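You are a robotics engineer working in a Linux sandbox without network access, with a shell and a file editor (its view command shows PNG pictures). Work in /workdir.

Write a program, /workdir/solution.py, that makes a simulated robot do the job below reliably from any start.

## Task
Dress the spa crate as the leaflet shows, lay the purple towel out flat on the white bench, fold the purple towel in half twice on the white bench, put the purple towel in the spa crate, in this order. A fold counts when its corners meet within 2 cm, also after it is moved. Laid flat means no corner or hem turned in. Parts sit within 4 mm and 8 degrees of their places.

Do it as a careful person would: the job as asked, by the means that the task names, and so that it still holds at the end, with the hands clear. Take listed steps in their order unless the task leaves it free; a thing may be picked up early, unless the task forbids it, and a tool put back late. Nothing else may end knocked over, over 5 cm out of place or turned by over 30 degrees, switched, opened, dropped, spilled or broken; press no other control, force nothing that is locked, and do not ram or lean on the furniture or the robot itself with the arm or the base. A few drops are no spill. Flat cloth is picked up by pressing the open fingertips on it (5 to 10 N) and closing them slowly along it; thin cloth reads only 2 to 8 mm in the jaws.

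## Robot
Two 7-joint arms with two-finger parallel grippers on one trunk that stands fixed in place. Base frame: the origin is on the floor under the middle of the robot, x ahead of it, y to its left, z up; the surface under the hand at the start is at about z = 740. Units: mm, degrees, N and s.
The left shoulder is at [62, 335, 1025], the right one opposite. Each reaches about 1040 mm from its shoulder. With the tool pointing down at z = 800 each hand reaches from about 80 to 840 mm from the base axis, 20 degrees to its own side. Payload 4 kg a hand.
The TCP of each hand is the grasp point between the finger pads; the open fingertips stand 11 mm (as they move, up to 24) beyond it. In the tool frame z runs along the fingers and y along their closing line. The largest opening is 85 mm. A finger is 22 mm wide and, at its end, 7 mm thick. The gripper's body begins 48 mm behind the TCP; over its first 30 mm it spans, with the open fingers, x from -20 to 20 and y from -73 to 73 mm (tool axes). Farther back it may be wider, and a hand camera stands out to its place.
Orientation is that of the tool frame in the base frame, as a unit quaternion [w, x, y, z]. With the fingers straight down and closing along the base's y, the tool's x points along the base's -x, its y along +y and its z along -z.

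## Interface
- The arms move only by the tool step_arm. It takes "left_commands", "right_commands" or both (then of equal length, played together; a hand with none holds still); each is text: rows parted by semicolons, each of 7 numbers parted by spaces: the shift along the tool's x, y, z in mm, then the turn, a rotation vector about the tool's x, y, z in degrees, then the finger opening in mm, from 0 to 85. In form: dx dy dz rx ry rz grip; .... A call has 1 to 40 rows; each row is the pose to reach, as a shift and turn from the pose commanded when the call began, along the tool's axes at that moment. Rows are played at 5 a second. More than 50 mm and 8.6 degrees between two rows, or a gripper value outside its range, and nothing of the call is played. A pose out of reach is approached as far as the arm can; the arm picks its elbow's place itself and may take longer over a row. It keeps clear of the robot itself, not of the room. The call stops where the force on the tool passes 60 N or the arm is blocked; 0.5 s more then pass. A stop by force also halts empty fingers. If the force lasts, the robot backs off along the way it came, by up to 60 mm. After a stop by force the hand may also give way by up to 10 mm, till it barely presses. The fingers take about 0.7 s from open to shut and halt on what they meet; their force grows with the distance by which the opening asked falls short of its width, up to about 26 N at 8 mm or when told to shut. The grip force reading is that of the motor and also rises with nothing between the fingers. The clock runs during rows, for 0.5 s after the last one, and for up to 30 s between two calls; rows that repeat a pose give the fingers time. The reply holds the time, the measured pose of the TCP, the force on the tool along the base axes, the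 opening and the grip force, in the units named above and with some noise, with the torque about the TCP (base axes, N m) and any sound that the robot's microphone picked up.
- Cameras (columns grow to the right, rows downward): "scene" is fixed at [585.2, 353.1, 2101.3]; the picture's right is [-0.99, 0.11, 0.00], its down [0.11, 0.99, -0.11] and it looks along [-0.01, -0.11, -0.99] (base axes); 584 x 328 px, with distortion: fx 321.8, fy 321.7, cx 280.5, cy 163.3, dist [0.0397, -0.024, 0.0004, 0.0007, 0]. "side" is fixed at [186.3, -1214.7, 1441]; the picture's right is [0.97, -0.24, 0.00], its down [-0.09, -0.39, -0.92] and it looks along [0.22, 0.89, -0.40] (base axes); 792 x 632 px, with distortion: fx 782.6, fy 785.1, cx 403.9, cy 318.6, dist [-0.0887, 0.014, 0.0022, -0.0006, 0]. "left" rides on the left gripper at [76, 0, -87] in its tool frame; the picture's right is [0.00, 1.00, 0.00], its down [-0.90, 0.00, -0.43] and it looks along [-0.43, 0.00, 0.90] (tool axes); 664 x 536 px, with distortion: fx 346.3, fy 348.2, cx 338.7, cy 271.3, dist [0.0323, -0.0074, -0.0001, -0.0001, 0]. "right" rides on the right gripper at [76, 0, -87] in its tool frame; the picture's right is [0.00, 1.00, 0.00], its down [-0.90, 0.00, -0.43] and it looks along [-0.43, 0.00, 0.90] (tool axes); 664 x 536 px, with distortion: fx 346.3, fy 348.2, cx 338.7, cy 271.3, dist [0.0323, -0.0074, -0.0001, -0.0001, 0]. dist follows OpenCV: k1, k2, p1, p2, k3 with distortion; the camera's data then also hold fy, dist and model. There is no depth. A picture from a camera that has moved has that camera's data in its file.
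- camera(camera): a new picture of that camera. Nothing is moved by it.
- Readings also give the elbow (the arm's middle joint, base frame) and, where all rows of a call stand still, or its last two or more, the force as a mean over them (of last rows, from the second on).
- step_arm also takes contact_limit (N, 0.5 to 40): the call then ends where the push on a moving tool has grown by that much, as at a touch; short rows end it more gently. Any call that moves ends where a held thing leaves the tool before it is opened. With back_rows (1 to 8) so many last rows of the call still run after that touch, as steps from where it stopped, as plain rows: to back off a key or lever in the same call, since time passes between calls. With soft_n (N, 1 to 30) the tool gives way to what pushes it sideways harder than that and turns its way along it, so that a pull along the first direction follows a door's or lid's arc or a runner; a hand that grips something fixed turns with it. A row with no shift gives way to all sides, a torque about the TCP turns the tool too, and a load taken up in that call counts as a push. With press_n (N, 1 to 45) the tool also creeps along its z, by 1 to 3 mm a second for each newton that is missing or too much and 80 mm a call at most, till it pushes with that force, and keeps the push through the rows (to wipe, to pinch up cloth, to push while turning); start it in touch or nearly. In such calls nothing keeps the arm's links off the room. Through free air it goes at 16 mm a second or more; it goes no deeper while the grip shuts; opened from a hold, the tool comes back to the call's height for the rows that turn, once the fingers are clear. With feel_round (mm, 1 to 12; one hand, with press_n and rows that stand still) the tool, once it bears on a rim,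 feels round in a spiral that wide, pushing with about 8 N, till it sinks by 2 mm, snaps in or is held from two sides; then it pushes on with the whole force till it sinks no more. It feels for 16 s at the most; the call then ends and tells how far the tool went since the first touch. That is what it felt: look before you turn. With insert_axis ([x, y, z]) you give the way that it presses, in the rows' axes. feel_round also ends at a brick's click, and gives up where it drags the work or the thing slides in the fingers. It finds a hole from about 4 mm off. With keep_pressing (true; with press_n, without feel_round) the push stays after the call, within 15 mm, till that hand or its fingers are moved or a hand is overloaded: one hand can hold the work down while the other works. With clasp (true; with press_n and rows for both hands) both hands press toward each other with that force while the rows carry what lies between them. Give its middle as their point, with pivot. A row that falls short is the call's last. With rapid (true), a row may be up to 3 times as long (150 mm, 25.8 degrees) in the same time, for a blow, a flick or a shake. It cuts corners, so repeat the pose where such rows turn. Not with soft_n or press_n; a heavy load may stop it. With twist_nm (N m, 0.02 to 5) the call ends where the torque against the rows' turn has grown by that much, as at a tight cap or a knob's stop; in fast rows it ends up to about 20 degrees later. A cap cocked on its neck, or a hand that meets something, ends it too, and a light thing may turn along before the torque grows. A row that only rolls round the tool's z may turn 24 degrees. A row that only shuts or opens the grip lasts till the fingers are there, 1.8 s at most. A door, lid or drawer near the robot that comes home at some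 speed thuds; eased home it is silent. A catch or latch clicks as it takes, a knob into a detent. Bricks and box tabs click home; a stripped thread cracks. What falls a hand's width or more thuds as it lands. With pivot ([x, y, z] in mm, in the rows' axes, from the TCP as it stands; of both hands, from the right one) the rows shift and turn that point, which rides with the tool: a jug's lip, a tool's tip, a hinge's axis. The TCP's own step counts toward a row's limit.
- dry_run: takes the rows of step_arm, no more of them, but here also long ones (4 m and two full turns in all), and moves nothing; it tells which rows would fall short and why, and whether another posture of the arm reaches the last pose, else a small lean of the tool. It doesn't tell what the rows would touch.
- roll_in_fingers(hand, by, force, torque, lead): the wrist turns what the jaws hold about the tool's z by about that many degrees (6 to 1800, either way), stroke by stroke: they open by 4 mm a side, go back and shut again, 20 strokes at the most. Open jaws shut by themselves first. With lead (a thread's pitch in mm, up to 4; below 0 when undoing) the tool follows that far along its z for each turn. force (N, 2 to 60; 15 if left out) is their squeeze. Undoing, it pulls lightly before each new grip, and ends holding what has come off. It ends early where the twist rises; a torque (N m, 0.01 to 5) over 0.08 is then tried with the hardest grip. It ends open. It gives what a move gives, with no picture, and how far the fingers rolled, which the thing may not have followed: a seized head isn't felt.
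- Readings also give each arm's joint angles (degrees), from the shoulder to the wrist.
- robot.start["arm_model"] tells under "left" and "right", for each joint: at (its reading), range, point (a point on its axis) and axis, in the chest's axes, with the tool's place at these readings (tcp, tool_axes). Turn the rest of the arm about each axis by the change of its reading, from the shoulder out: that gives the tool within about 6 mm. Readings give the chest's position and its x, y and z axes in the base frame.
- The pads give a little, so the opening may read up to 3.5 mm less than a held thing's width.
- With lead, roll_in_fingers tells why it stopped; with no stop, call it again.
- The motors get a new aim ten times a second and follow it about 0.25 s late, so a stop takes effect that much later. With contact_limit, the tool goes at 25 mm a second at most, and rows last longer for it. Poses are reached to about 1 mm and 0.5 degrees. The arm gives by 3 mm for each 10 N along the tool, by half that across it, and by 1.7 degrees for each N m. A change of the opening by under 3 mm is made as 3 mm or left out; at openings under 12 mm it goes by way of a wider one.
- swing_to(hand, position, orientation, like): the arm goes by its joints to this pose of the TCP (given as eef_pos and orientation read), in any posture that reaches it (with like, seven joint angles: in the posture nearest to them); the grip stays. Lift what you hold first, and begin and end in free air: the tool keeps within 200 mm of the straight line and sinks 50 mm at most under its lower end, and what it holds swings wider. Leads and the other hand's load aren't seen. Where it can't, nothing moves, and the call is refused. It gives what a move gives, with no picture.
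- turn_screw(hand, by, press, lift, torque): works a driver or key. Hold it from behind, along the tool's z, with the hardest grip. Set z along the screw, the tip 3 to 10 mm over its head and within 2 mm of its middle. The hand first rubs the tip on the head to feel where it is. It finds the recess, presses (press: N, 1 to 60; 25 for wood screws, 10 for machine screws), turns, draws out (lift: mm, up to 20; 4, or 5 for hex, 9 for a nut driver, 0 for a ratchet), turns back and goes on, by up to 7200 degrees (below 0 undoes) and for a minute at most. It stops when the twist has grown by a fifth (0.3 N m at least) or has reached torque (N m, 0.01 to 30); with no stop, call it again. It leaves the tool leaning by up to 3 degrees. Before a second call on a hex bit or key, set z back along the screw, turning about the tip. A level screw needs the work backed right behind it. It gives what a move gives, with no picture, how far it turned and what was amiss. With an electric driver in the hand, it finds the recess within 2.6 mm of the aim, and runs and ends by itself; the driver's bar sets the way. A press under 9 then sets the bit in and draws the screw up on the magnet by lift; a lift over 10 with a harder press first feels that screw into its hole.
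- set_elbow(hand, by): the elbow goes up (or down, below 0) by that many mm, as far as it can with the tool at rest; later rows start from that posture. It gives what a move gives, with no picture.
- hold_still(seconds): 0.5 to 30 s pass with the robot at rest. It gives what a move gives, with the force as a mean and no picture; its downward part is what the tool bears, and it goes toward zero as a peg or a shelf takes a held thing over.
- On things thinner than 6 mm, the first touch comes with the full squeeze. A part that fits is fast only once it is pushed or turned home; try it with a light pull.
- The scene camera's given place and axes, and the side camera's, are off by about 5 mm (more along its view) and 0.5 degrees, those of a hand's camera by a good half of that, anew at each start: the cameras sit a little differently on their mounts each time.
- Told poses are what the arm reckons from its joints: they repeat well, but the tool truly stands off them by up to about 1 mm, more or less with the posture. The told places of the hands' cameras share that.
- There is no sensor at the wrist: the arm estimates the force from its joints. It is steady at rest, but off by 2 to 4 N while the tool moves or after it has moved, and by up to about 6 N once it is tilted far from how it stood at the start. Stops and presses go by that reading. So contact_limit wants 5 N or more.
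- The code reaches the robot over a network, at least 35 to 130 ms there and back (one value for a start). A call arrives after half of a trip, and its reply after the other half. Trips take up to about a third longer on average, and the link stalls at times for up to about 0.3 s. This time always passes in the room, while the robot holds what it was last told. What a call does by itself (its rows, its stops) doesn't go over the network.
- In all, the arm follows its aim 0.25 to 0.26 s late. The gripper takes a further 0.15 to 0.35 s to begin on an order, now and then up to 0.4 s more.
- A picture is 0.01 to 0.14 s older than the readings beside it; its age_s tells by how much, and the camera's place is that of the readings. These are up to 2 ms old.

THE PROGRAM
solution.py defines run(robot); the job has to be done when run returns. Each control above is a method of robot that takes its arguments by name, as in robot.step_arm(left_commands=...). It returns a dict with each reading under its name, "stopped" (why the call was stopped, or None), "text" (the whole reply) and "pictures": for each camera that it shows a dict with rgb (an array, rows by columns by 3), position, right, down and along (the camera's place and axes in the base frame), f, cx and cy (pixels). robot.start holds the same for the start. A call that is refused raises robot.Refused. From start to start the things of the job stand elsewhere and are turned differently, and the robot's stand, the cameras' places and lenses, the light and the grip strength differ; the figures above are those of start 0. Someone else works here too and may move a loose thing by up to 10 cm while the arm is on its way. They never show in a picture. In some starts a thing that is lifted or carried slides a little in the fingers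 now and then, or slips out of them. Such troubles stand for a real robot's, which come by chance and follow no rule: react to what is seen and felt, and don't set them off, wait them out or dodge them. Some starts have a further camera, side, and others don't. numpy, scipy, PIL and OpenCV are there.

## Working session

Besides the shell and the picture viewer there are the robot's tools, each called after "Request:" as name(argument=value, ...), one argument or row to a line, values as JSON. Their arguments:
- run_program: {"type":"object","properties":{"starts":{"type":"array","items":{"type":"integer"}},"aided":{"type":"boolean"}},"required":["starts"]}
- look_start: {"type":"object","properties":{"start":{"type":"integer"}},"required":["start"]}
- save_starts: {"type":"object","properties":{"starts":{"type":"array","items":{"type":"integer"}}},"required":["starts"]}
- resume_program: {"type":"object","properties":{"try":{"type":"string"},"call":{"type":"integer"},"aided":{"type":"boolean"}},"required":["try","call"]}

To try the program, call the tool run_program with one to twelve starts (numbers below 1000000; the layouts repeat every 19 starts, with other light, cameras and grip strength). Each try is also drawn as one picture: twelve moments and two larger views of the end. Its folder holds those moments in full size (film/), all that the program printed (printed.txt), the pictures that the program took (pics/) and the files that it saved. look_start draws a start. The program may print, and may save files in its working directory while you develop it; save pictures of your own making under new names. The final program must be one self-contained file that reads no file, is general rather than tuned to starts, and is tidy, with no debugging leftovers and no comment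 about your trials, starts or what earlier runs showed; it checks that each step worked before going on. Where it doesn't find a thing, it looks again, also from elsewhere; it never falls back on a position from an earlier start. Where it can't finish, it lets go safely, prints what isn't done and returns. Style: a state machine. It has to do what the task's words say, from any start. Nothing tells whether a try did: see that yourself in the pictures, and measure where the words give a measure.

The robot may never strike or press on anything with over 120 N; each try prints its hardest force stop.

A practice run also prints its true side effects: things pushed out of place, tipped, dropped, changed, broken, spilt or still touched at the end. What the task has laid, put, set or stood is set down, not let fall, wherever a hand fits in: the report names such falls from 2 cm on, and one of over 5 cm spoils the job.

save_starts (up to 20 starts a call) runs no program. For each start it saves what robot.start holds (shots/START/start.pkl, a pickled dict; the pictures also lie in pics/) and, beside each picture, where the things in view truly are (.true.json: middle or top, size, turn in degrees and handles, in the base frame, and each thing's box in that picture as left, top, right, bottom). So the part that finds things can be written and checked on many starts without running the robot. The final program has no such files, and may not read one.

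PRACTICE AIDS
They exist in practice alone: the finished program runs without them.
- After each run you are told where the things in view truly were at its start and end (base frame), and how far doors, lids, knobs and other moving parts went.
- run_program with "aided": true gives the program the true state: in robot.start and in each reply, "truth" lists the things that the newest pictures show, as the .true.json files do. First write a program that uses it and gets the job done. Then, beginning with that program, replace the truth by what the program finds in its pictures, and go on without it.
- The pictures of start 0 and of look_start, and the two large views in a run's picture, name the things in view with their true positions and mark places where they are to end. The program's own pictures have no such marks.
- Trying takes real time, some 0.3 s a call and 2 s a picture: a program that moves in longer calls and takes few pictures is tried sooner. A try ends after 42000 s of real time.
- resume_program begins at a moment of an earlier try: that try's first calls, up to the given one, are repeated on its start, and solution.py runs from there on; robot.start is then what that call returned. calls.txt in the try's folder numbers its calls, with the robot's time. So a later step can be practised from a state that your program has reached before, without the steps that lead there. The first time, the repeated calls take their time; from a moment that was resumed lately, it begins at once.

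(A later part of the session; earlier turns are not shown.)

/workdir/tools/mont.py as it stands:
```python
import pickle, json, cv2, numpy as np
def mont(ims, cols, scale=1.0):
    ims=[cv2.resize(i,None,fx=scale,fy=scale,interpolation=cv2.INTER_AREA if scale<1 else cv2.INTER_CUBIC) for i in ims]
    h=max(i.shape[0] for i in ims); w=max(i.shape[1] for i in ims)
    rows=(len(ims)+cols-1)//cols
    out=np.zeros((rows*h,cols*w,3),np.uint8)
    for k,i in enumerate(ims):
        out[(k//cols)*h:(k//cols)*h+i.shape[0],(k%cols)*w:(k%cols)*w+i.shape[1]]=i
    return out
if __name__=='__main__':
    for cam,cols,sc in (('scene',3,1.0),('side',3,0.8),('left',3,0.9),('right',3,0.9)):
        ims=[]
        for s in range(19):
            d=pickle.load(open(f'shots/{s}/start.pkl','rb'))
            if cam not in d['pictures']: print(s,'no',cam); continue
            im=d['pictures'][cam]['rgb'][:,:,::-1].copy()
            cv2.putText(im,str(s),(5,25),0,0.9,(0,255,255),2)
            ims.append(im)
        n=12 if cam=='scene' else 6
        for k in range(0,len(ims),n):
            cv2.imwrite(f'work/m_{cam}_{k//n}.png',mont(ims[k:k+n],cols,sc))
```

```bash
cd /workdir && cat src/a_base.py src/b_view.py
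```

```text
from collections import Counter
from dataclasses import dataclass, replace
from functools import cached_property
from itertools import product

import cv2
import numpy as np
from scipy import ndimage
from scipy.spatial.transform import Rotation

HANDS = ("left", "right")
UP = np.array([0.0, 0.0, 1.0])
BENCH_Z = 740.0


# ---------------------------------------------------------------- geometry

def unit(v):
    v = np.asarray(v, float)
    return v / np.maximum(np.linalg.norm(v, axis=-1, keepdims=True), 1e-9)


def norm(v):
    return np.linalg.norm(v, axis=-1)


def turn(axis, degrees):
    return from_rotvec(unit(axis) * np.asarray(degrees, float)[..., None])


def rotvec(matrix):
    return np.degrees(Rotation.from_matrix(matrix).as_rotvec())


def from_rotvec(degrees):
    return Rotation.from_rotvec(np.radians(degrees)).as_matrix()


def angle_between(a, b):
    return np.degrees(np.arccos(np.clip((unit(a) * unit(b)).sum(-1), -1, 1)))


def heading(degrees):
    a = np.radians(degrees)
    return np.stack([np.cos(a), np.sin(a), np.zeros_like(a)], -1)


def bearing(v):
    v = np.asarray(v, float)
    return np.degrees(np.arctan2(v[..., 1], v[..., 0]))


def wrap(degrees, period=360.0):
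    return (degrees + period / 2) % period - period / 2


def at(xy, z):
    return np.array([xy[0], xy[1], z], float)


class Pose:
    """A place p and axes R; both may carry leading batch dimensions."""

    def __init__(self, p=(0, 0, 0), R=np.eye(3)):
        p, R = np.asarray(p, float), np.asarray(R, float)
        batch = np.broadcast_shapes(p.shape[:-1], R.shape[:-2])
        self.p, self.R = np.broadcast_to(p, batch + (3,)), np.broadcast_to(R, batch + (3, 3))

    def __matmul__(self, other):
        return Pose(self.p + (self.R @ other.p[..., None])[..., 0], self.R @ other.R)

    def __getitem__(self, index):
        return Pose(self.p[index], self.R[index])

    def inv(self):
        back = np.swapaxes(self.R, -1, -2)
        return Pose(-(back @ self.p[..., None])[..., 0], back)

    def apply(self, points):
        points = np.asarray(points, float)
        if self.p.ndim == 1:
            return points @ self.R.T + self.p
        return points @ np.swapaxes(self.R, -1, -2) + self.p[..., None, :]

    def moved(self, shift):
        return Pose(self.p + shift, self.R)

    def backed(self, mm):
        return Pose(self.p - mm * self.R[..., 2], self.R)

    def at_height(self, z):
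        return Pose(at(self.p, z), self.R)

    def nudged(self, change, axes=np.eye(3)):
        """Shifted and turned about its own place by six numbers (mm, degrees) along the given axes."""
        return Pose(self.p + change[..., :3] @ axes.T, from_rotvec(change[..., 3:6] @ axes.T) @ self.R)

    @property
    def yaw(self):
        return bearing(self.R[..., 0])

    @staticmethod
    def stack(poses):
        return Pose([x.p for x in poses], [x.R for x in poses])


def tool_axes(side, lean=0.0):
    """Fingers down, the camera on the side `side` (degrees), the fingertips swung that way by `lean`."""
    side, lean = np.broadcast_arrays(np.asarray(side, float), np.radians(lean))
    out, c, s = heading(side), np.cos(lean)[..., None], np.sin(lean)[..., None]
    x, z = c * out + s * UP, s * out - c * UP
    return np.stack([x, np.cross(z, x), z], -1)


def box_corners(low, high):
    return np.array(list(product(*zip(low, high))), float)


def between(a, b, share):
    return Pose(a.p + (b.p - a.p) * share, a.R @ from_rotvec(rotvec(a.R.T @ b.R) * share))


# ---------------------------------------------------------------- the arms

class Arm:
    """Shoulder, elbow and wrist of one arm, for telling which poses it reaches with ease."""

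    def __init__(self, model, chest):
        point, axis = np.array(model["point"]), np.array(model["axis"])
        self.shoulder = at(point[0], point[1][2]) + chest
        self.upper = norm(point[3] - point[1])
        self.lower = norm(point[5] - point[3])
        self.hand = norm(np.array(model["tcp"]) - point[5])
        self.low, self.high = np.array(model["range"]).T
        links = [UP, point[3] - point[1], point[5] - point[3], np.array(model["tcp"]) - point[5]]
        self.sign = np.ones(7)
        self.sign[::2] = [np.sign(a @ link) for a, link in zip(axis[::2], links)]

    def solve(self, pose, swivel=0.0):
        """Joint readings, the spare reach in mm, the elbow and the wrist."""
        wrist = pose.p - self.hand * pose.R[..., 2]
        span = wrist - self.shoulder
        length = norm(span)
        spare = self.upper + self.lower - length
        length = np.clip(length, 150.0, self.upper + self.lower - 0.5)[..., None]
        along = unit(span)
        side = unit(np.cross(UP, along))
        rise = np.cross(along, side)
        s = np.radians(swivel)
        foot = (self.upper ** 2 - self.lower ** 2 + length ** 2) / (2 * length)
        bulge = np.cos(s) * rise + np.sin(s) * side
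        upper = foot * along + np.sqrt(self.upper ** 2 - foot ** 2) * bulge
        hinge = np.cross(bulge, along)
        u, f, z = unit(upper), unit(length * along - upper), pose.R[..., 2]

        def angle(a, b, about):
            return np.degrees(np.arctan2((np.cross(a, b) * about).sum(-1), (a * b).sum(-1)))

        lift = unit(np.cross(UP, u) + 1e-3 * side)
        lift = lift * np.sign((lift * side).sum(-1, keepdims=True) + 1e-9)
        bend = unit(np.cross(f, z) + 1e-6 * hinge)
        q = np.stack([bearing(np.cross(lift, UP)), angle(UP, u, lift), angle(lift, hinge, u), angle(u, f, hinge),
                      angle(hinge, bend, f), angle(f, z, bend), angle(bend, -pose.R[..., 1], z)], -1)
        return q * self.sign, spare, self.shoulder + upper, wrist

    def ease(self, pose):
        """How far (in degrees) the pose keeps the joints from their ends; negative where out of reach."""
        q, spare, _, _ = self.solve(pose)
        room = np.minimum(q - self.low, self.high - q) - [0, 0, 0, 3, 15, 3, 15]
        return np.min([room.min(-1), np.abs(q[..., 5]) - 12, (spare - 12) / 2], axis=0)


def tip_reach(opening):
    """How far the fingertips stand beyond the TCP."""
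    return 24.2 - 57.15 + np.sqrt(57.15 ** 2 - (opening / 2 - 5.5) ** 2)


# ---------------------------------------------------------------- pictures

COLOURS = {
    "purple": lambda red, blue: (blue > 0.27) & (red > 0) & (red < blue),
    "pink": lambda red, blue: (red > 0.14) & (red < 0.6) & (blue > -0.08) & (blue < 0.22),
    "wood": lambda red, blue: (red > 0.08) & (red < 0.6) & (blue < -0.2) & (blue > -0.62),
    "teak": lambda red, blue: (red > 0.26) & (red < 0.6) & (blue < -0.2) & (blue > -0.62),
    "white": lambda red, blue: np.hypot(red, blue) < 0.12,
    "yellow": lambda red, blue: (blue < -0.6) & (red > -0.1) & (red < 0.33),
    "orange": lambda red, blue: (blue < -0.62) & (red > 0.38),
    "red": lambda red, blue: (red > 0.85) & (blue > -0.3) & (blue < 0.6),
    "green": lambda red, blue: (red < -0.25) & (blue < -0.15),
    "blue": lambda red, blue: (red < -0.2) & (blue > 0.15),
}


class View:
    """One picture with its camera; a hand's camera comes with the correction of its mount and the fingers' place."""

    def __init__(self, picture, mount=Pose(), tool=None, opening=85.0):
        self.rgb = np.ascontiguousarray(picture["rgb"], np.uint8)
        axes = np.array([picture["right"], picture["down"], picture["along"]], float).T
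        self.told = Pose(picture["position"], Rotation.from_matrix(axes).as_matrix())
        self.pose = self.told @ mount
        self.tool, self.opening = tool, opening
        self.focal = np.array([picture["f"], picture.get("fy", picture["f"])], float)
        self.centre = np.array([picture["cx"], picture["cy"]], float)
        self.dist = np.array(picture.get("dist", np.zeros(5)), float)
        self.size = np.array(self.rgb.shape[1::-1])

    def distort(self, xy):
        k1, k2, p1, p2, k3 = self.dist
        x, y = xy[..., 0], xy[..., 1]
        r2 = np.minimum(x * x + y * y, 3.0)
        gain = 1 + r2 * (k1 + r2 * (k2 + r2 * k3))
        return np.stack([x * gain + 2 * p1 * x * y + p2 * (r2 + 2 * x * x),
                         y * gain + p1 * (r2 + 2 * y * y) + 2 * p2 * x * y], -1)

    def project(self, points, pose=None):
        local = (pose or self.pose).inv().apply(points)
        xy = np.clip(local[..., :2] / np.maximum(local[..., 2:], 1.0), -20, 20)
        return self.distort(xy) * self.focal + self.centre

    def rays(self, pixels):
        seen = (np.asarray(pixels, float) - self.centre) / self.focal
        xy = seen.copy()
        for _ in range(6):
            xy += seen - self.distort(xy)
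        return unit(np.concatenate([xy, np.ones_like(xy[..., :1])], -1) @ self.pose.R.T)

    def on_plane(self, pixels, z):
        rays = self.rays(pixels)
        return self.pose.p + rays * ((z - self.pose.p[2]) / np.minimum(rays[..., 2], -1e-3))[..., None]

    def pixel_size(self, point):
        """What a pixel measures at the point, in mm."""
        return max((point - self.pose.p) @ self.pose.R[:, 2], 30.0) / self.focal[0]

    def cover(self, points, margin=0):
        """The pixels that the convex hull of the points covers."""
        canvas = np.zeros(self.rgb.shape[:2], np.uint8)
        hull = cv2.convexHull(np.round(self.project(points)).astype(np.int32))
        cv2.fillConvexPoly(canvas, hull, 1)
        if margin >= 1:
            cv2.polylines(canvas, [hull], True, 1, int(2 * margin))
        return canvas > 0

    @cached_property
    def hidden(self):
        """The pixels that the camera's own fingers take, and the picture's border."""
        mask = np.ones(self.rgb.shape[:2], bool)
        mask[3:-3, 3:-3] = False
        tip, half = tip_reach(self.opening), self.opening / 2
        for side in (1, -1) if self.tool else ():
            finger = box_corners((-12, half, tip - 40), (12, half + 14, tip + 1))
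            links = np.vstack([box_corners((-18, half - 1, tip - 52), (18, half + 26, tip - 38)),
                               box_corners((-21, 8, -85), (21, 70, -78))])
            for points in (finger, links):
                mask |= self.cover(self.tool.apply(points * [1, side, 1]), 3)
        return mask

    @cached_property
    def tones(self):
        """Redness and blueness (log ratios to green, against the white bench) and log brightness."""
        level = np.log(cv2.GaussianBlur(self.rgb.astype(np.float32), (0, 0), 0.7) + 4)
        red, blue = level[..., 0] - level[..., 1], level[..., 2] - level[..., 1]
        pale = (np.hypot(red - 0.17, blue + 0.16) < 0.11) & (self.rgb[..., 1] > 110)
        white = (np.median(red[pale]), np.median(blue[pale])) if pale.mean() > 0.05 else (0.17, -0.16)
        return {"red": red - white[0], "blue": blue - white[1], "light": level[..., 1]}

    def mask(self, colour):
        return COLOURS[colour](self.tones["red"], self.tones["blue"]) & (self.rgb.max(-1) > 14)

    def steps(self, pixels, normals, reach, covered, tones=None):
        """Looks along each normal for the steepest step (a rise of the tone named): where it is, if there is one."""
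        steps = np.arange(-reach - 2, reach + 2.1, 0.5)
        probes = pixels[:, None] + steps[:, None] * normals[:, None]
        probes = probes + np.array([-1.5, 0, 1.5])[:, None, None, None] * (normals[:, ::-1] * [1, -1])[:, None]

        def profile(image, order=1):
            return ndimage.gaussian_filter1d(sample(image, probes).mean(0), 1.3, order=order) * 2

        if tones is None:
            slope = norm(np.dstack([profile(self.rgb[..., k]) for k in range(3)])) / (profile(self.rgb[..., 1], 0) + 60)
        else:
            slope = sum(profile(self.tones[tone]) * (tones == tone)[:, None] for tone in set(tones))
        peak = slope[:, 3:-3].argmax(1) + 3
        before, top, after = (slope[np.arange(len(peak)), peak + k] for k in (-1, 0, 1))
        offset = steps[peak] + 0.25 * (before - after) / np.minimum(before - 2 * top + after, -1e-6)
        found = pixels + offset[:, None] * normals
        good = (top > 0.025) & (top >= before) & (top >= after)
        return found, good & (sample(covered, pixels, 1) < 0.1) & (sample(covered, found, 1) < 0.1)


def sample(image, pixels, outside=0.0):
    return ndimage.map_coordinates(image.astype(np.float32, copy=False), np.moveaxis(pixels, -1, 0)[::-1],
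                                   order=1, cval=outside)


def largest(mask):
    labels, _ = ndimage.label(mask)
    return labels == np.bincount(labels[mask]).argmax() if mask.any() else mask


class Grid:
    """A top view of part of the bench: rows run along x, columns along y."""

    def __init__(self, low, high, cell):
        self.low, self.cell = np.array(low, float), cell
        self.xy = np.stack(np.meshgrid(*[np.arange(a, b, cell) for a, b in zip(low, high)], indexing="ij"), -1)

    def draw(self, view, image, z, outside=0.0):
        return sample(image, view.project(np.dstack([self.xy, np.full(self.xy.shape[:2], z)])), outside)

    def index(self, xy):
        return (np.asarray(xy)[..., :2] - self.low) / self.cell

    def place(self, index):
        return self.low + np.asarray(index) * self.cell


def locate(views, marks, yaws, cell=5.0):
    """Where on the bench a pattern of marks (colour, weight, points) fits the views best: its pose and its score."""
    grid = Grid((0, -650), (1200, 900), cell)
    layers = {}
    for colour, _, points in marks:
        for z in set(points[:, 2]) - {z for c, z in layers if c == colour}:
            seen = [grid.draw(v, np.where(v.hidden, 0, v.mask(colour) - 0.25), BENCH_Z + z) for v in views]
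            layers[colour, z] = np.clip(np.sum(seen, 0), 0, 0.75) / 0.75
    rim = int(260 / cell)
    rows, columns = np.array(grid.xy.shape[:2]) - 2 * rim
    best = (-np.inf, None)
    for yaw in yaws:
        score = np.zeros((rows, columns), np.float32)
        for colour, weight, points in marks:
            for (i, j), z in zip(np.round(points @ turn(UP, yaw)[:2].T / cell).astype(int) + rim, points[:, 2]):
                score += weight / len(points) * layers[colour, z][i:i + rows, j:j + columns]
        score = cv2.GaussianBlur(score, (0, 0), 1.0)
        if score.max() > best[0]:
            index = np.array(np.unravel_index(score.argmax(), score.shape)) + rim
            best = (score.max(), Pose(at(grid.place(index), BENCH_Z), turn(UP, yaw)))
    return best[1], best[0]


def fit(residuals, sigmas, scales=(8, 4, 2, 1, 1, 1)):
    """Robust least squares for numbers expected within their sigmas of zero: the numbers and the cost left."""
    sigmas = np.asarray(sigmas, float)
    x, probes = np.zeros(len(sigmas)), np.vstack([np.zeros(len(sigmas)), 0.05 * np.eye(len(sigmas))])
    for scale in scales:
        r = residuals(x + probes)
        slopes, weights = (r[1:] - r[0]) / 0.05, 1 / (1 + (r[0] / scale) ** 2)
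        x = x - np.linalg.solve(slopes * weights @ slopes.T + np.diag(sigmas ** -2.0),
                                slopes @ (weights * r[0]) + x / sigmas ** 2)
    return x, np.log1p(residuals(x[None])[0] ** 2).sum() + ((x / sigmas) ** 2).sum()


def lattice(xs, ys, z):
    return np.array(list(product(xs, ys, [z])), float)
```

```bash
cd /workdir && cat src/f_rig.py src/g_dress.py
```

```text
# ---------------------------------------------------------------- moving

PARKS = {"left": Pose((430, 540, 1100), tool_axes(10, 12)), "right": Pose((440, -370, 1100), tool_axes(15, 12))}


class Rig:
    """The robot's controls in terms of poses in the base frame."""

    def __init__(self, robot):
        self.robot = robot
        self.reading = dict(robot.start)
        chest = np.array(robot.start["chest position"], float)
        self.arms = {hand: Arm(robot.start["arm_model"][hand], chest) for hand in HANDS}
        self.grip = {hand: min(85.0, self.opening(hand)) for hand in HANDS}
        self.mount = {hand: Pose() for hand in HANDS}
        self.fell_short = False

    def pose(self, hand):
        w, x, y, z = self.reading[hand + "_orientation"]
        return Pose(self.reading[hand + "_eef_pos"], Rotation.from_quat([x, y, z, w]).as_matrix())

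    def opening(self, hand):
        return self.reading[hand + "_opening"]

    def force(self, hand):
        return np.array(self.reading[hand + "_force"], float)

    def joints(self, hand):
        return np.array(self.reading[hand + "_joint angles"], float)

    def swivel(self, hand):
        angles = np.arange(-120.0, 121.0, 3.0)
        elbows = [self.arms[hand].solve(self.pose(hand), angle)[2] for angle in angles]
        return angles[np.argmin(norm(np.array(elbows) - self.reading[hand + "_elbow"]))]

    def look(self, camera):
        picture = self.robot.camera(camera=camera)["pictures"][camera]
        if camera not in HANDS:
            return View(picture)
        return View(picture, self.mount[camera], self.pose(camera), self.opening(camera))

    def note(self, reply):
        self.reading.update(reply)
        return reply["stopped"]

    def play(self, rows, **options):
        """Plays {hand: [(pose, opening), ...]}; gives the reason of a stop, or None."""
        count = max(len(track) for track in rows.values())
        origin = {hand: self.pose(hand) for hand in rows}
        for first in range(0, count, 40):
            commands = {}
            for hand, track in rows.items():
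                track = (track + track[-1:] * count)[first:min(count, first + 40)]
                back = origin[hand].inv()
                steps = [(back @ pose, grip) for pose, grip in track]
                commands[hand + "_commands"] = "; ".join(
                    " ".join("%.2f" % v for v in (*step.p, *rotvec(step.R), grip)) for step, grip in steps)
                origin[hand], self.grip[hand] = track[-1]
            stopped = self.note(self.robot.step_arm(**commands, **options))
            self.fell_short = "out of reach" in self.reading["text"]
            if stopped or self.fell_short:
                return stopped or "out of reach"
        return None

    def track(self, hand, poses, grip=None, step=45.0, swing=8.0, start=None):
        """Rows that lead through the poses, each of at most `step` mm and `swing` degrees."""
        grip = self.grip[hand] if grip is None else grip
        rows, last = [], start or self.pose(hand)
        for pose in poses:
            count = int(np.ceil(max(norm(pose.p - last.p) / step, norm(rotvec(last.R.T @ pose.R)) / swing, 1e-6)))
            rows += [(between(last, pose, k / count), grip) for k in range(1, count + 1)]
            last = pose
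        return rows

    def move(self, hand, *poses, grip=None, step=45.0, swing=8.0, rest=0, **options):
        rows = self.track(hand, poses, grip, step, swing)
        return self.play({hand: rows + rows[-1:] * rest}, **options)

    def shift(self, hand, by, **options):
        return self.move(hand, self.pose(hand).moved(by), **options)

    def set_grip(self, hand, grip, rows=1, **options):
        """Takes the fingers to an opening, evenly over so many rows."""
        here = self.pose(hand)
        widths = np.linspace(min(85.0, self.opening(hand)), grip, rows + 1)[1:]
        return self.play({hand: [(here, max(0.0, width)) for width in widths]}, **options)

    def sweep(self, hand, start, goal, solids):
        """Poses from start to goal, by the roll and the detour that keep the joints free and the hand clear."""
        arm, axis = self.arms[hand], np.cross(start.R[:, 2], goal.R[:, 2])
        lean = unit(axis) * angle_between(start.R[:, 2], goal.R[:, 2])
        roll = rotvec((from_rotvec(lean) @ start.R).T @ goal.R)[2]
        middle = (start.p + goal.p) / 2
        outward = unit(at(middle - arm.shoulder, 0))
        inward = (at(arm.shoulder + 520 * outward, middle[2]) - middle) * 0.7
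        upright = np.cross(unit(start.R[:, 2] + goal.R[:, 2]), unit(0.4 * outward - UP)) * 57
        options = []
        for whole, bulge, swing in product((roll, roll - 360 * np.sign(roll)), (0 * UP, inward), (0 * UP, upright)):
            count = int(np.ceil(max((norm(goal.p - start.p) + 2 * norm(bulge)) / 45,
                                    (np.hypot(norm(lean), whole) + 2 * norm(swing)) / 8, 1e-6)))
            share = np.linspace(0, 1, count + 1)[:, None]
            arc = np.sin(np.pi * share)
            path = Pose(start.p + share * (goal.p - start.p) + arc * bulge,
                        from_rotvec(arc * swing) @ from_rotvec(share * lean) @ start.R @ from_rotvec(share * whole * UP))
            last = np.unwrap(arm.solve(path)[0][:, 6], period=360)
            last += 360 * np.round((self.joints(hand)[6] - last[0]) / 360)
            ease = np.minimum(arm.ease(path), 160 - np.abs(last))[count // 6:]
            room = clearance(path, self.grip[hand], solids)
            options.append((min(ease.min(), 14) + 3 * min(room.min(), 15) - 0.15 * count, path))
        path = max(options, key=lambda option: option[0])[1]
        return [path[k] for k in range(1, len(path.p))]

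    def route(self, hand, goal, height, solids, grip=None, step=45.0):
        """Rows up to a height, across and down to the goal."""
        here = self.pose(hand)
        start, end = here.at_height(max(here.p[2], height)), goal.at_height(max(goal.p[2], height))
        poses = [start] * int(start.p[2] > here.p[2] + 1) + self.sweep(hand, start, end, solids)
        return self.track(hand, poses + [goal] * int(end.p[2] > goal.p[2] + 1), grip, step + 0.1, 8.1)

    def swing(self, hand, goal):
        """Goes by the joints into the usual posture, elbow up; tells whether it did."""
        x, y, z, w = Rotation.from_matrix(goal.R).as_quat().tolist()
        try:
            return not self.note(self.robot.swing_to(hand=hand, position=goal.p.tolist(), orientation=[w, x, y, z],
                                                     like=self.arms[hand].solve(goal)[0].tolist()))
        except self.robot.Refused:
            return False

    def travel(self, goals, height, solids, grip=None, step=45.0):
        """Takes each hand to its goal over everything lower than the height; tells whether they got there."""
        for hand in goals:
            if abs(self.swivel(hand)) > 30 and self.pose(hand).p[2] > CLEAR_Z:
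                self.note(self.robot.set_elbow(hand=hand, by=200))
        stopped = self.play({hand: self.route(hand, goal, height, solids, grip, step) for hand, goal in goals.items()})
        if self.fell_short:
            for hand, goal in goals.items():
                if not self.is_at(hand, goal):
                    self.move(hand, self.pose(hand).at_height(max(self.pose(hand).p[2], 1020)))
                    self.swing(hand, PARKS[hand])
                    stopped = self.play({hand: self.route(hand, goal, height, solids, grip, step)})
        return (not stopped or self.fell_short) and all(self.is_at(hand, goal) for hand, goal in goals.items())

    def is_at(self, hand, goal):
        miss = goal.inv() @ self.pose(hand)
        return norm(miss.p) < 6 and norm(rotvec(miss.R)) < 3


# ---------------------------------------------------------------- the job: looking round

class GiveUp(Exception):
    """A step has failed too often."""


class Lookout:
    """Keeps the scene up to date with the hands' cameras."""

    def __init__(self, robot):
        self.rig, self.scene, self.tries = Rig(robot), Scene(), Counter()

    def count(self, what, limit):
        self.tries[what] += 1
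        if self.tries[what] > limit:
            raise GiveUp("%s failed %d times" % (what, limit))

    def park(self, *hands):
        goals = {hand: PARKS[hand] for hand in hands if not self.rig.is_at(hand, PARKS[hand])}
        if goals:
            self.rig.travel(goals, 1000, self.scene.solids())

    def go(self, hand, goal, height=CLEAR_Z + 35, **options):
        """Takes one hand to a pose, with the other out of its way."""
        self.park(*set(HANDS) - {hand})
        return self.rig.travel({hand: goal}, height, self.scene.solids(), **options)

    def view(self, hand, target, distance, slant, unlike=(), rolled=False, grip=85):
        goal = plan_view(self.rig.arms[hand], self.scene, target, distance, slant, self.rig.pose(hand),
                         [] if rolled else [view.pose.p for view in unlike], [view.tool for view in unlike] * rolled)
        self.go(hand, goal, grip=grip)
        return self.rig.look(hand)

    def barred(self, view):
        """The pixels where no part is to be sought: off the bench, on the leaflet's drawings, on the crate's label."""
        barred = view.hidden | ~view.cover(box_corners((198, -400, BENCH_Z), (978, 780, BENCH_Z + 70)))
        barred |= view.cover(self.scene.leaflet.apply(on_leaflet([(-215, 15), (215, 15), (215, 300), (-215, 300)])))
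        return barred

    def covers(self, view, held=()):
        """The pixels where the crate may be hidden."""
        solids = [solid for part in PARTS if self.scene.place_of(part) for solid in part_solids(part, self.scene.place_of(part))]
        return np.any([view.hidden] + [view.cover(solid.corners(), 2) for solid in [*solids, *held]], axis=0)

    def find_crate(self, views):
        crate, score = locate(views, CRATE_MARKS, np.arange(0.0, 360, 4))
        if score > 1.4:
            self.scene.crate = crate
        return score > 1.4

    def follow_crate(self, view, held=()):
        """Fits the crate to a view, where it stood or else wherever it now shows; tells whether it fits."""
        known = self.scene.crate
        for anew in (False, True):
            if not anew or self.find_crate([view, self.rig.look("scene")]):
                crate, _, share = fit_crate([view], self.scene.crate, covers=[self.covers(view, held)])
                if share > 0.62:
                    self.scene.crate = crate
                    return True
        self.scene.crate = known
        return False

    def calibrate(self, hand):
        """Finds how the hand's camera sits on its mount, from three views of the crate with the wrist rolled."""
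        views = []
        for _ in range(8):
            views = views[-2:] + [self.view(hand, self.scene.crate.p, 400, 16, views[-2:], rolled=True)]
            self.find_crate(views[-1:] + [self.rig.look("scene")] * (len(views) == 1))
            crate, mount, share = fit_crate(views, self.scene.crate, calibrate=True)
            if len(views) == 3 and share > 0.75:
                self.scene.crate, self.rig.mount[hand] = crate, mount
                for view in views:
                    view.pose = view.told @ mount
                return views
        raise GiveUp("the crate's edges don't show")

    def find_parts(self, views):
        """Notes the loose parts that the views show, and gives those that two of them agree on."""
        barred, sure = [self.barred(view) for view in views], []
        for part in (part for part in PARTS if part not in self.scene.seated):
            patches = [patch for patch in map(Patch.find, views, [part] * len(views), barred) if patch]
            patches.sort(key=lambda patch: -patch.area * (1.2 - patch.cut.mean()))
            patches = [patch for patch in patches if norm(patch.place - patches[0].place) < 90][:3]
            if len(patches) > 1 or patches and part not in self.scene.loose:
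                pose, cost = pose_part(part, patches)
                if len(patches) > 1 and cost < 35:
                    sure.append(part)
                if part in sure or part not in self.scene.loose:
                    self.scene.loose[part] = pose
        return sure

    def find_fixtures(self, views):
        """Notes the leaflet, the board and the towel's heap, to keep clear of them."""
        scene, grid = self.scene, Grid((200, -400), (980, 780), 5.0)
        scene.leaflet = locate(views, LEAFLET_MARKS, np.arange(-135.0, -44, 3))[0]
        board, score = locate(views, BOARD_MARKS, np.arange(-180.0, 0, 3))
        scene.board = board if score > 1.0 else None
        heap = np.sum([grid.draw(view, view.mask("purple"), BENCH_Z + 20) for view in views], 0) > 0.6
        if heap.any():
            middle, size, angle = cv2.minAreaRect(grid.xy[largest(heap)].astype(np.float32))
            scene.towel = Solid(Pose(at(middle, BENCH_Z + 30), turn(UP, angle)), (size[0] / 2, size[1] / 2, 35))


# ---------------------------------------------------------------- the job: dressing the crate

class Dresser(Lookout):
    """The states that dress the crate. Each state gives the next."""

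    def survey(self):
        rig = self.rig
        rig.play({hand: rig.track(hand, [rig.pose(hand).at_height(max(rig.pose(hand).p[2], 1100))], 85) for hand in HANDS})
        self.park(*HANDS)
        for hand in HANDS:
            rig.swing(hand, PARKS[hand])
        views = [rig.look(camera) for camera in ("scene", *HANDS)]
        self.find_fixtures(views)
        while not self.find_crate(views):
            self.count("finding the crate", 3)
            views.append(self.view("right", at((550, 100), BENCH_Z), 550, 20, views[3:]))
        views += self.calibrate("left")
        near = self.calibrate("right")
        for _ in range(2):
            near.append(self.view("right", at((560, -150), BENCH_Z), 520, 36, near[3:]))
        self.find_fixtures(views[:1] + views[-3:] + near)
        self.find_parts(near)
        return self.choose_part

    def choose_part(self):
        self.part = next((part for part in PARTS if part not in self.scene.seated), None)
        return self.inspect if self.part else self.check_crate

    def search(self):
        """Looks the bench over, piece by piece, for a part that is not where it was."""
        self.count("finding the " + self.part.name, 6)
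        last = self.scene.loose.pop(self.part, self.rig.pose("right")).p
        places = lattice((400, 720), (-200, 120, 440), BENCH_Z)
        for place in [at(np.clip(last[:2], (350, -280), (800, 600)), BENCH_Z), *places[np.argsort(norm(places - last))]]:
            hand, views = "left" if place[1] > 250 else "right", []
            for _ in range(2):
                views.append(self.view(hand, place, 480, 34, views))
            self.find_parts(views)
            if self.part in self.scene.loose:
                return self.inspect
        raise GiveUp("the %s is nowhere to be seen" % self.part.name)

    def inspect(self):
        """Looks at the part from two sides, or more."""
        if self.part not in self.scene.loose:
            return self.search
        views = []
        for _ in range(4):
            place = self.scene.loose[self.part].p
            views.append(self.view("left" if place[1] > 250 else "right", place, 310, 38, views[-3:]))
            if len(views) > 1 and self.part in self.find_parts(views[-3:]):
                return self.plan
        return self.search

    def plan(self):
        """Chooses a grasp that leads to the seat, or else to a better place; failing both, moves a neighbour away."""
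        scene, part = self.scene, self.part
        self.count("placing the " + part.name, 10)
        given = (self.rig.arms, scene, part, scene.loose[part])
        wanted = part is next(other for other in PARTS if other not in scene.seated)
        self.transfer = plan_seating(*given) if wanted else None
        if not self.transfer or self.transfer.merit < 150:
            staging = plan_staging(*given)
            if not self.transfer or staging and staging.merit > self.transfer.merit + 15 * self.tries["placing the " + part.name]:
                self.transfer = staging
        if self.transfer:
            return self.take
        others = [other for other in scene.loose if other is not part and norm(scene.loose[other].p - scene.loose[part].p) < 130]
        self.part = min(others, key=lambda other: norm(scene.loose[other].p - scene.loose[part].p)
                        + 50 * self.tries["placing the " + other.name], default=part)
        return self.inspect

    def take(self):
        rig, part, transfer, hand = self.rig, self.part, self.transfer, self.transfer.hand
        pose = self.scene.loose[part]
        if not self.go(hand, (pose @ transfer.grasp).at_height(CLEAR_Z + 35), grip=85):
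            return self.inspect
        seen = follow_part(part, rig.look(hand), pose, (3, 3, 0.7, 1, 1, 2))
        if not seen or norm(seen.p - pose.p) > 7:
            return self.inspect
        self.taken_from = tool = seen @ transfer.grasp
        top = max(solid.corners()[:, 2].max() for solid in part_solids(part, seen))
        rig.move(hand, tool.at_height(min(top + 32, CLEAR_Z + 35)), grip=transfer.take_opening, step=30, rest=1)
        if rig.move(hand, tool, step=5, contact_limit=8) and rig.pose(hand).p[2] > tool.p[2] + 5:
            rig.move(hand, rig.pose(hand).at_height(CLEAR_Z + 35), step=25)
            return self.inspect
        if part is BOW:
            rig.set_grip(hand, 56, rows=4)
        rig.set_grip(hand, 0 if part is BOW else transfer.width - 12)
        self.in_hand = rig.pose(hand).inv() @ seen
        self.in_hand = self.in_hand.moved(-self.in_hand.p * [0, 1, 0])
        self.carry_z = CLEAR_Z + norm(self.in_hand.apply(box_corners(-part.half, part.half))).max()
        self.dropped = False
        if self.holds():
            rig.move(hand, rig.pose(hand).moved(20 * UP), rig.pose(hand).at_height(self.carry_z), step=20)
        if not self.holds():
            return self.recover
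        del self.scene.loose[part]
        return self.bring_to_seat if transfer.to_seat else self.set_down

    def holds(self):
        width = self.transfer.width
        least = 30 if self.part is BOW else width - 6
        self.dropped |= "left the tool" in self.rig.reading["text"] or not least < self.rig.opening(self.transfer.hand) < width + 5
        return not self.dropped

    def let_go(self, opening):
        rig, hand = self.rig, self.transfer.hand
        rig.set_grip(hand, opening, rows=3)
        rig.move(hand, rig.pose(hand), rig.pose(hand).moved(25 * UP), step=10)
        rig.move(hand, rig.pose(hand).at_height(max(rig.pose(hand).p[2], CLEAR_Z + 40)), step=30)

    def recover(self):
        """The part is not in the fingers: it is sought under the hand first."""
        tool = self.rig.pose(self.transfer.hand)
        self.let_go(min(85, self.rig.opening(self.transfer.hand) + 16))
        self.scene.loose[self.part] = Pose(at(tool.p, BENCH_Z + 25))
        return self.search

    def lower(self, tool):
        """Sets the part down at a tool pose and lets go."""
        rig, hand = self.rig, self.transfer.hand
        self.go(hand, tool.at_height(self.carry_z), self.carry_z, step=35)
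        if self.holds():
            rig.move(hand, tool.moved(30 * UP), step=25, rest=1)
        if self.holds():
            rig.move(hand, tool, step=4, contact_limit=6)
        if not self.holds():
            return self.recover
        self.scene.loose[self.part] = rig.pose(hand) @ self.in_hand
        self.let_go(self.transfer.leave_opening)
        return self.choose_part

    def set_down(self):
        return self.lower(self.transfer.goal @ self.in_hand.inv())

    def put_back(self):
        hand = self.transfer.hand
        self.rig.move(hand, self.rig.pose(hand).at_height(self.carry_z), step=20)
        return self.lower(self.taken_from)

    def seat_tool(self):
        return self.scene.crate @ self.transfer.goal @ self.in_hand.inv()

    def aim(self):
        """Sees anew how the part sits in the fingers and where the crate stands; tells whether both show."""
        rig, hand, part = self.rig, self.transfer.hand, self.part
        view, tool = rig.look(hand), rig.pose(hand)
        squeeze = min(1.0, (rig.opening(hand) + 1) / 79) if part is BOW else 1.0
        seen = follow_part(part, view, tool @ self.in_hand, (2, 0.7, 2, 1, 2.5, 1.5), tool.R, squeeze)
        if seen:
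            self.in_hand = tool.inv() @ seen
        return self.follow_crate(view, part_solids(part, tool @ self.in_hand))

    def bring_to_seat(self):
        rig, hand = self.rig, self.transfer.hand
        for _ in range(3):
            above = self.seat_tool().at_height(self.carry_z)
            there = self.go(hand, above, self.carry_z, step=35)
            if not self.holds():
                return self.recover
            if self.aim() and there and norm(self.seat_tool().p[:2] - above.p[:2]) < 15:
                return self.seat
        return self.put_back

    def seat(self):
        """Lowers the part into its pocket, or the bow's clip onto the wall, trying to either side if it is held up."""
        rig, hand, bow = self.rig, self.transfer.hand, self.part is BOW
        mouth = 13 if bow else INSERT_TOP - FLOOR
        across = self.scene.crate.R[:, 1] if bow else unit(at(np.cross(rig.pose(hand).R[:, 1], UP), 0))
        for offset in (0, 0, 2, -2, 4, -4):
            rig.move(hand, self.seat_tool().moved((mouth + 16) * UP), step=25, rest=1)
            planned = self.seat_tool()
            if not self.holds():
                return self.recover
            if not self.aim() or norm(self.seat_tool().p[:2] - planned.p[:2]) > 12:
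                rig.move(hand, rig.pose(hand).at_height(self.carry_z), step=25)
                self.count("finding the crate again", 8)
                return self.bring_to_seat
            tool = self.seat_tool().moved(offset * across)
            rig.move(hand, tool.moved((mouth + 5) * UP), step=10, rest=1)
            rig.move(hand, tool.moved((-4 if bow else -1) * UP), step=2.5, contact_limit=14 if bow else 7)
            if rig.pose(hand).p[2] < tool.p[2] + (3.5 if bow else 8):
                self.scene.seated[self.part] = self.transfer.goal
                self.let_go(self.transfer.leave_opening)
                return self.check_part
            if not self.holds():
                return self.recover
            rig.shift(hand, 10 * UP, step=5)
        return self.put_back

    def sits(self, part, view):
        pose = self.scene.place_of(part)
        seen = follow_part(part, view, pose, (2, 2, 2, 3, 3, 3), floor=-np.inf if part is BOW else INSERT_TOP - FLOOR - part.half[2])
        return seen is not None and norm(seen.p - pose.p) < 3.8 and norm(rotvec(pose.R.T @ seen.R)) < 7

    def check_part(self):
        """Sees that the part sits in its place; if not, it counts as loose again."""
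        hand, part = self.transfer.hand, self.part
        self.rig.set_grip(hand, 85)
        views = [self.rig.look(hand)]
        while not (self.follow_crate(views[-1]) and self.sits(part, views[-1])):
            if len(views) == 3:
                self.scene.loose[part] = self.scene.crate @ self.scene.seated.pop(part)
                break
            views.append(self.view(hand, self.scene.place_of(part).p, 270, 25, views))
        return self.choose_part

    def check_crate(self):
        self.park(*HANDS)
        return None
```

```bash
cd /workdir && cat src/x_dbg.py; cat tools/common.py; cat tools/pm.py
```

```text
import time as _time, json as _json, traceback as _tb
_LOG = open('log.txt', 'a')
np.set_printoptions(suppress=True, linewidth=200, precision=1)
def log(*a, **k):
    print(*a, file=_LOG, flush=True)
T0 = _time.time()
KNOWN = {}; LOOKS = []; CALLS = [0]
NAMES = {'jar': 'bath salts jar', 'bottle': 'citrus lotion bottle', 'candle': 'red votive candle', 'soap': 'guest soap', 'bow': 'yellow clip bow'}
def body(t):
    x = heading(t['yaw']); a = np.radians(t['tilt'])
    z = np.cos(a) * UP + np.sin(a) * heading(t['yaw'] - 90)
    return Pose(t['centre'], np.stack([x, np.cross(z, x), z], -1))
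class Spy:
    def __init__(self, robot):
        self._r = robot; self.start = robot.start; self.Refused = robot.Refused; self.learn(robot.start); self.t = 0
    def learn(self, r):
        for t in r.get('truth', []):
            if 'centre' in t: KNOWN[t['name']] = t
    def __getattr__(self, name):
        def call(**k):
            CALLS[0] += 1
            try: r = getattr(self._r, name)(**k)
            except self.Refused as e: log('    REFUSED', name, str(e)[:150]); raise
            self.learn(r); self.t = r.get('time', self.t); text = r.get('text', '')
            flags = [w for w in ('out of reach', 'leant', 'left the tool', 'heard') if w in text]
            if r.get('stopped') or flags:
                hands = [h for h in HANDS if h + '_commands' in k or k.get('hand') == h]
                log('    #%d %s' % (CALLS[0], name), (r.get('stopped') or '')[:75], flags, [l for l in text.split('\n') if 'heard' in l or 'leant' in l][:1], *[(h[0], r[h + '_eef_pos'], r[h + '_force'], r[h + '_opening']) for h in hands])
            if name in ('swing_to', 'set_elbow') and self.t > 12: log('    #%d' % CALLS[0], name, k.get('hand'))
            return r
        return call
_look = Rig.look
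def look(self, camera):
    v = _look(self, camera); v.n = CALLS[0]
    m = self.mount.get(camera, Pose())
    LOOKS.append(dict(n=v.n, camera=camera, opening=v.opening, mount=[m.p.tolist(), m.R.tolist()], truth=dict(KNOWN)))
    _json.dump(LOOKS, open('looks.json', 'w'))
    return v
Rig.look = look
def err(part, pose):
    t = KNOWN.get(NAMES[part.name])
    if not t or pose is None: return 'none' if pose is None else str(pose.p)
    B = body(t); return 'err %s dz %.0f dx %.0f' % (pose.p - B.p, angle_between(pose.R[:, 2], B.R[:, 2]), 0 if part.round else angle_between(pose.R[:, 0], B.R[:, 0]))
_follow = follow_part
def follow_part(part, view, pose, *a, **k):
    r = _follow(part, view, pose, *a, **k)
    log('    follow #%d' % view.n, part.name, 'from', err(part, pose), '->', err(part, r)); return r
_pose_part = pose_part
def pose_part(part, patches):
    r = _pose_part(part, patches); t = KNOWN.get(NAMES[part.name])
    bad = t and (norm(r[0].p - t['centre']) > 4 or angle_between(r[0].R[:, 2], body(t).R[:, 2]) > 8)
    if bad or r[1] > 20 or part is getattr(JOB[0], 'part', None): log('    pose', [p.view.n for p in patches], part.name, err(part, r[0]), 'cost %.0f' % r[1], 'BAD' if bad else '')
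    return r
_fit_crate = fit_crate
def fit_crate(views, crate, calibrate=False, covers=None):
    r = _fit_crate(views, crate, calibrate, covers); t = KNOWN.get('spa crate')
    if len(views) == 3 or (not calibrate and (r[2] < 0.75 or t and norm(r[0].p[:2] - t['centre'][:2]) > 2)):
        log('    crate', [v.n for v in views], 'err', (r[0].p - t['centre'])[:2] if t else r[0].p, 'share %.2f' % r[2], *(['mount', r[1].p] if calibrate else []))
    return r
JOB = [None]
def drive(job, state):
    JOB[0] = job
    try:
        while state:
            extra = ''
            if state.__name__ == 'take':
                t = job.transfer; a = job.scene.loose[job.part] @ t.grasp
                extra = '%s merit %.0f seat %s lean %.0f open %.0f hold %s %s' % (t.hand, t.merit, t.to_seat, angle_between(a.R[:, 2], -UP), t.take_opening, t.grasp.p, '' if t.to_seat else t.goal.p)
            if state.__name__ not in ('choose_part', 'plan'):
                log('%s #%d t=%.0f real=%.0f' % (state.__name__, CALLS[0], job.rig.robot.t, _time.time() - T0), getattr(getattr(job, 'part', None), 'name', ''), extra)
            state = state()
    except Exception:
        log(_tb.format_exc())
def dress_report():
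    c = KNOWN.get('spa crate')
    if not c: return
    C = Pose(at(c['centre'], 740), turn(UP, c['yaw']))
    for p in PARTS:
        t = KNOWN.get(NAMES[p.name])
        if t: d = (C @ p.seat()).inv() @ body(t); log('RESULT', p.name, d.p, 'tilt', t['tilt'], '' if p.round else 'yaw %.0f' % wrap(d.yaw, 360 if p is BOW else 180))
import pickle, json, glob, sys, os, time
sys.path.insert(0,'/workdir/tools')
from mont import mont
for _f in sorted(glob.glob('/workdir/src/[a-w]_*.py')):
    exec(compile(open(_f).read(), _f, 'exec'))
def load(png,opening=85.,mount=Pose()):
    d=json.load(open(png[:-4]+'.json')); d['rgb']=cv2.imread(png)[...,::-1]
    v=View(d,mount,None,opening); v.name=png
    if png[:-4].endswith(('left','right')):
        a=np.radians(25.5); Rc=np.array([[0,1,0],[-np.cos(a),0,-np.sin(a)],[-np.sin(a),0,np.cos(a)]]).T
        v.tool=v.told@Pose([76,0,-87],Rc).inv()
    return v
def truth(s):
    T={}
    for f in glob.glob(f'/workdir/shots/{s%19}/pics/*.true.json')+glob.glob(f'/workdir/shots/{s%19+19}/pics/*.true.json'):
        for th in json.load(open(f))['things']: T.setdefault(th['name']+('_top' if 'top' in th else ''),th)
    return T
def body(t):
    x = heading(t['yaw']); a = np.radians(t['tilt'])
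    z = np.cos(a) * UP + np.sin(a) * heading(t['yaw'] - 90)
    return Pose(t['centre'], np.stack([x, np.cross(z, x), z], -1))
def flat(t): return Pose(at(t['centre'],740),turn(UP,t['yaw']))
def bgr(v): return v.rgb[...,::-1].copy()
np.set_printoptions(suppress=True,linewidth=170,precision=2)

if os.path.exists('/workdir/work/a.png'): os.remove('/workdir/work/a.png')
#!/usr/bin/env python3
"""pm.py out cols scale glob..."""
import sys,glob,cv2,os
sys.path.insert(0,'/workdir/tools')
from mont import mont
out,cols,sc=sys.argv[1],int(sys.argv[2]),float(sys.argv[3])
ims=[]
for g in sys.argv[4:]:
    for f in sorted(glob.glob(g)):
        if os.path.basename(f).startswith('000_') and '000' not in g: continue
        im=cv2.imread(f)
        p=f.split('/')
        run=[x for x in p if 'start' in x]
        cv2.putText(im,(run[0].split('start')[1]+' ' if run else '')+os.path.basename(f)[:-4],(5,22),0,0.7,(0,255,255),2)
        ims.append(im)
cv2.imwrite(out,mont(ims,cols,sc)); print(len(ims))
```

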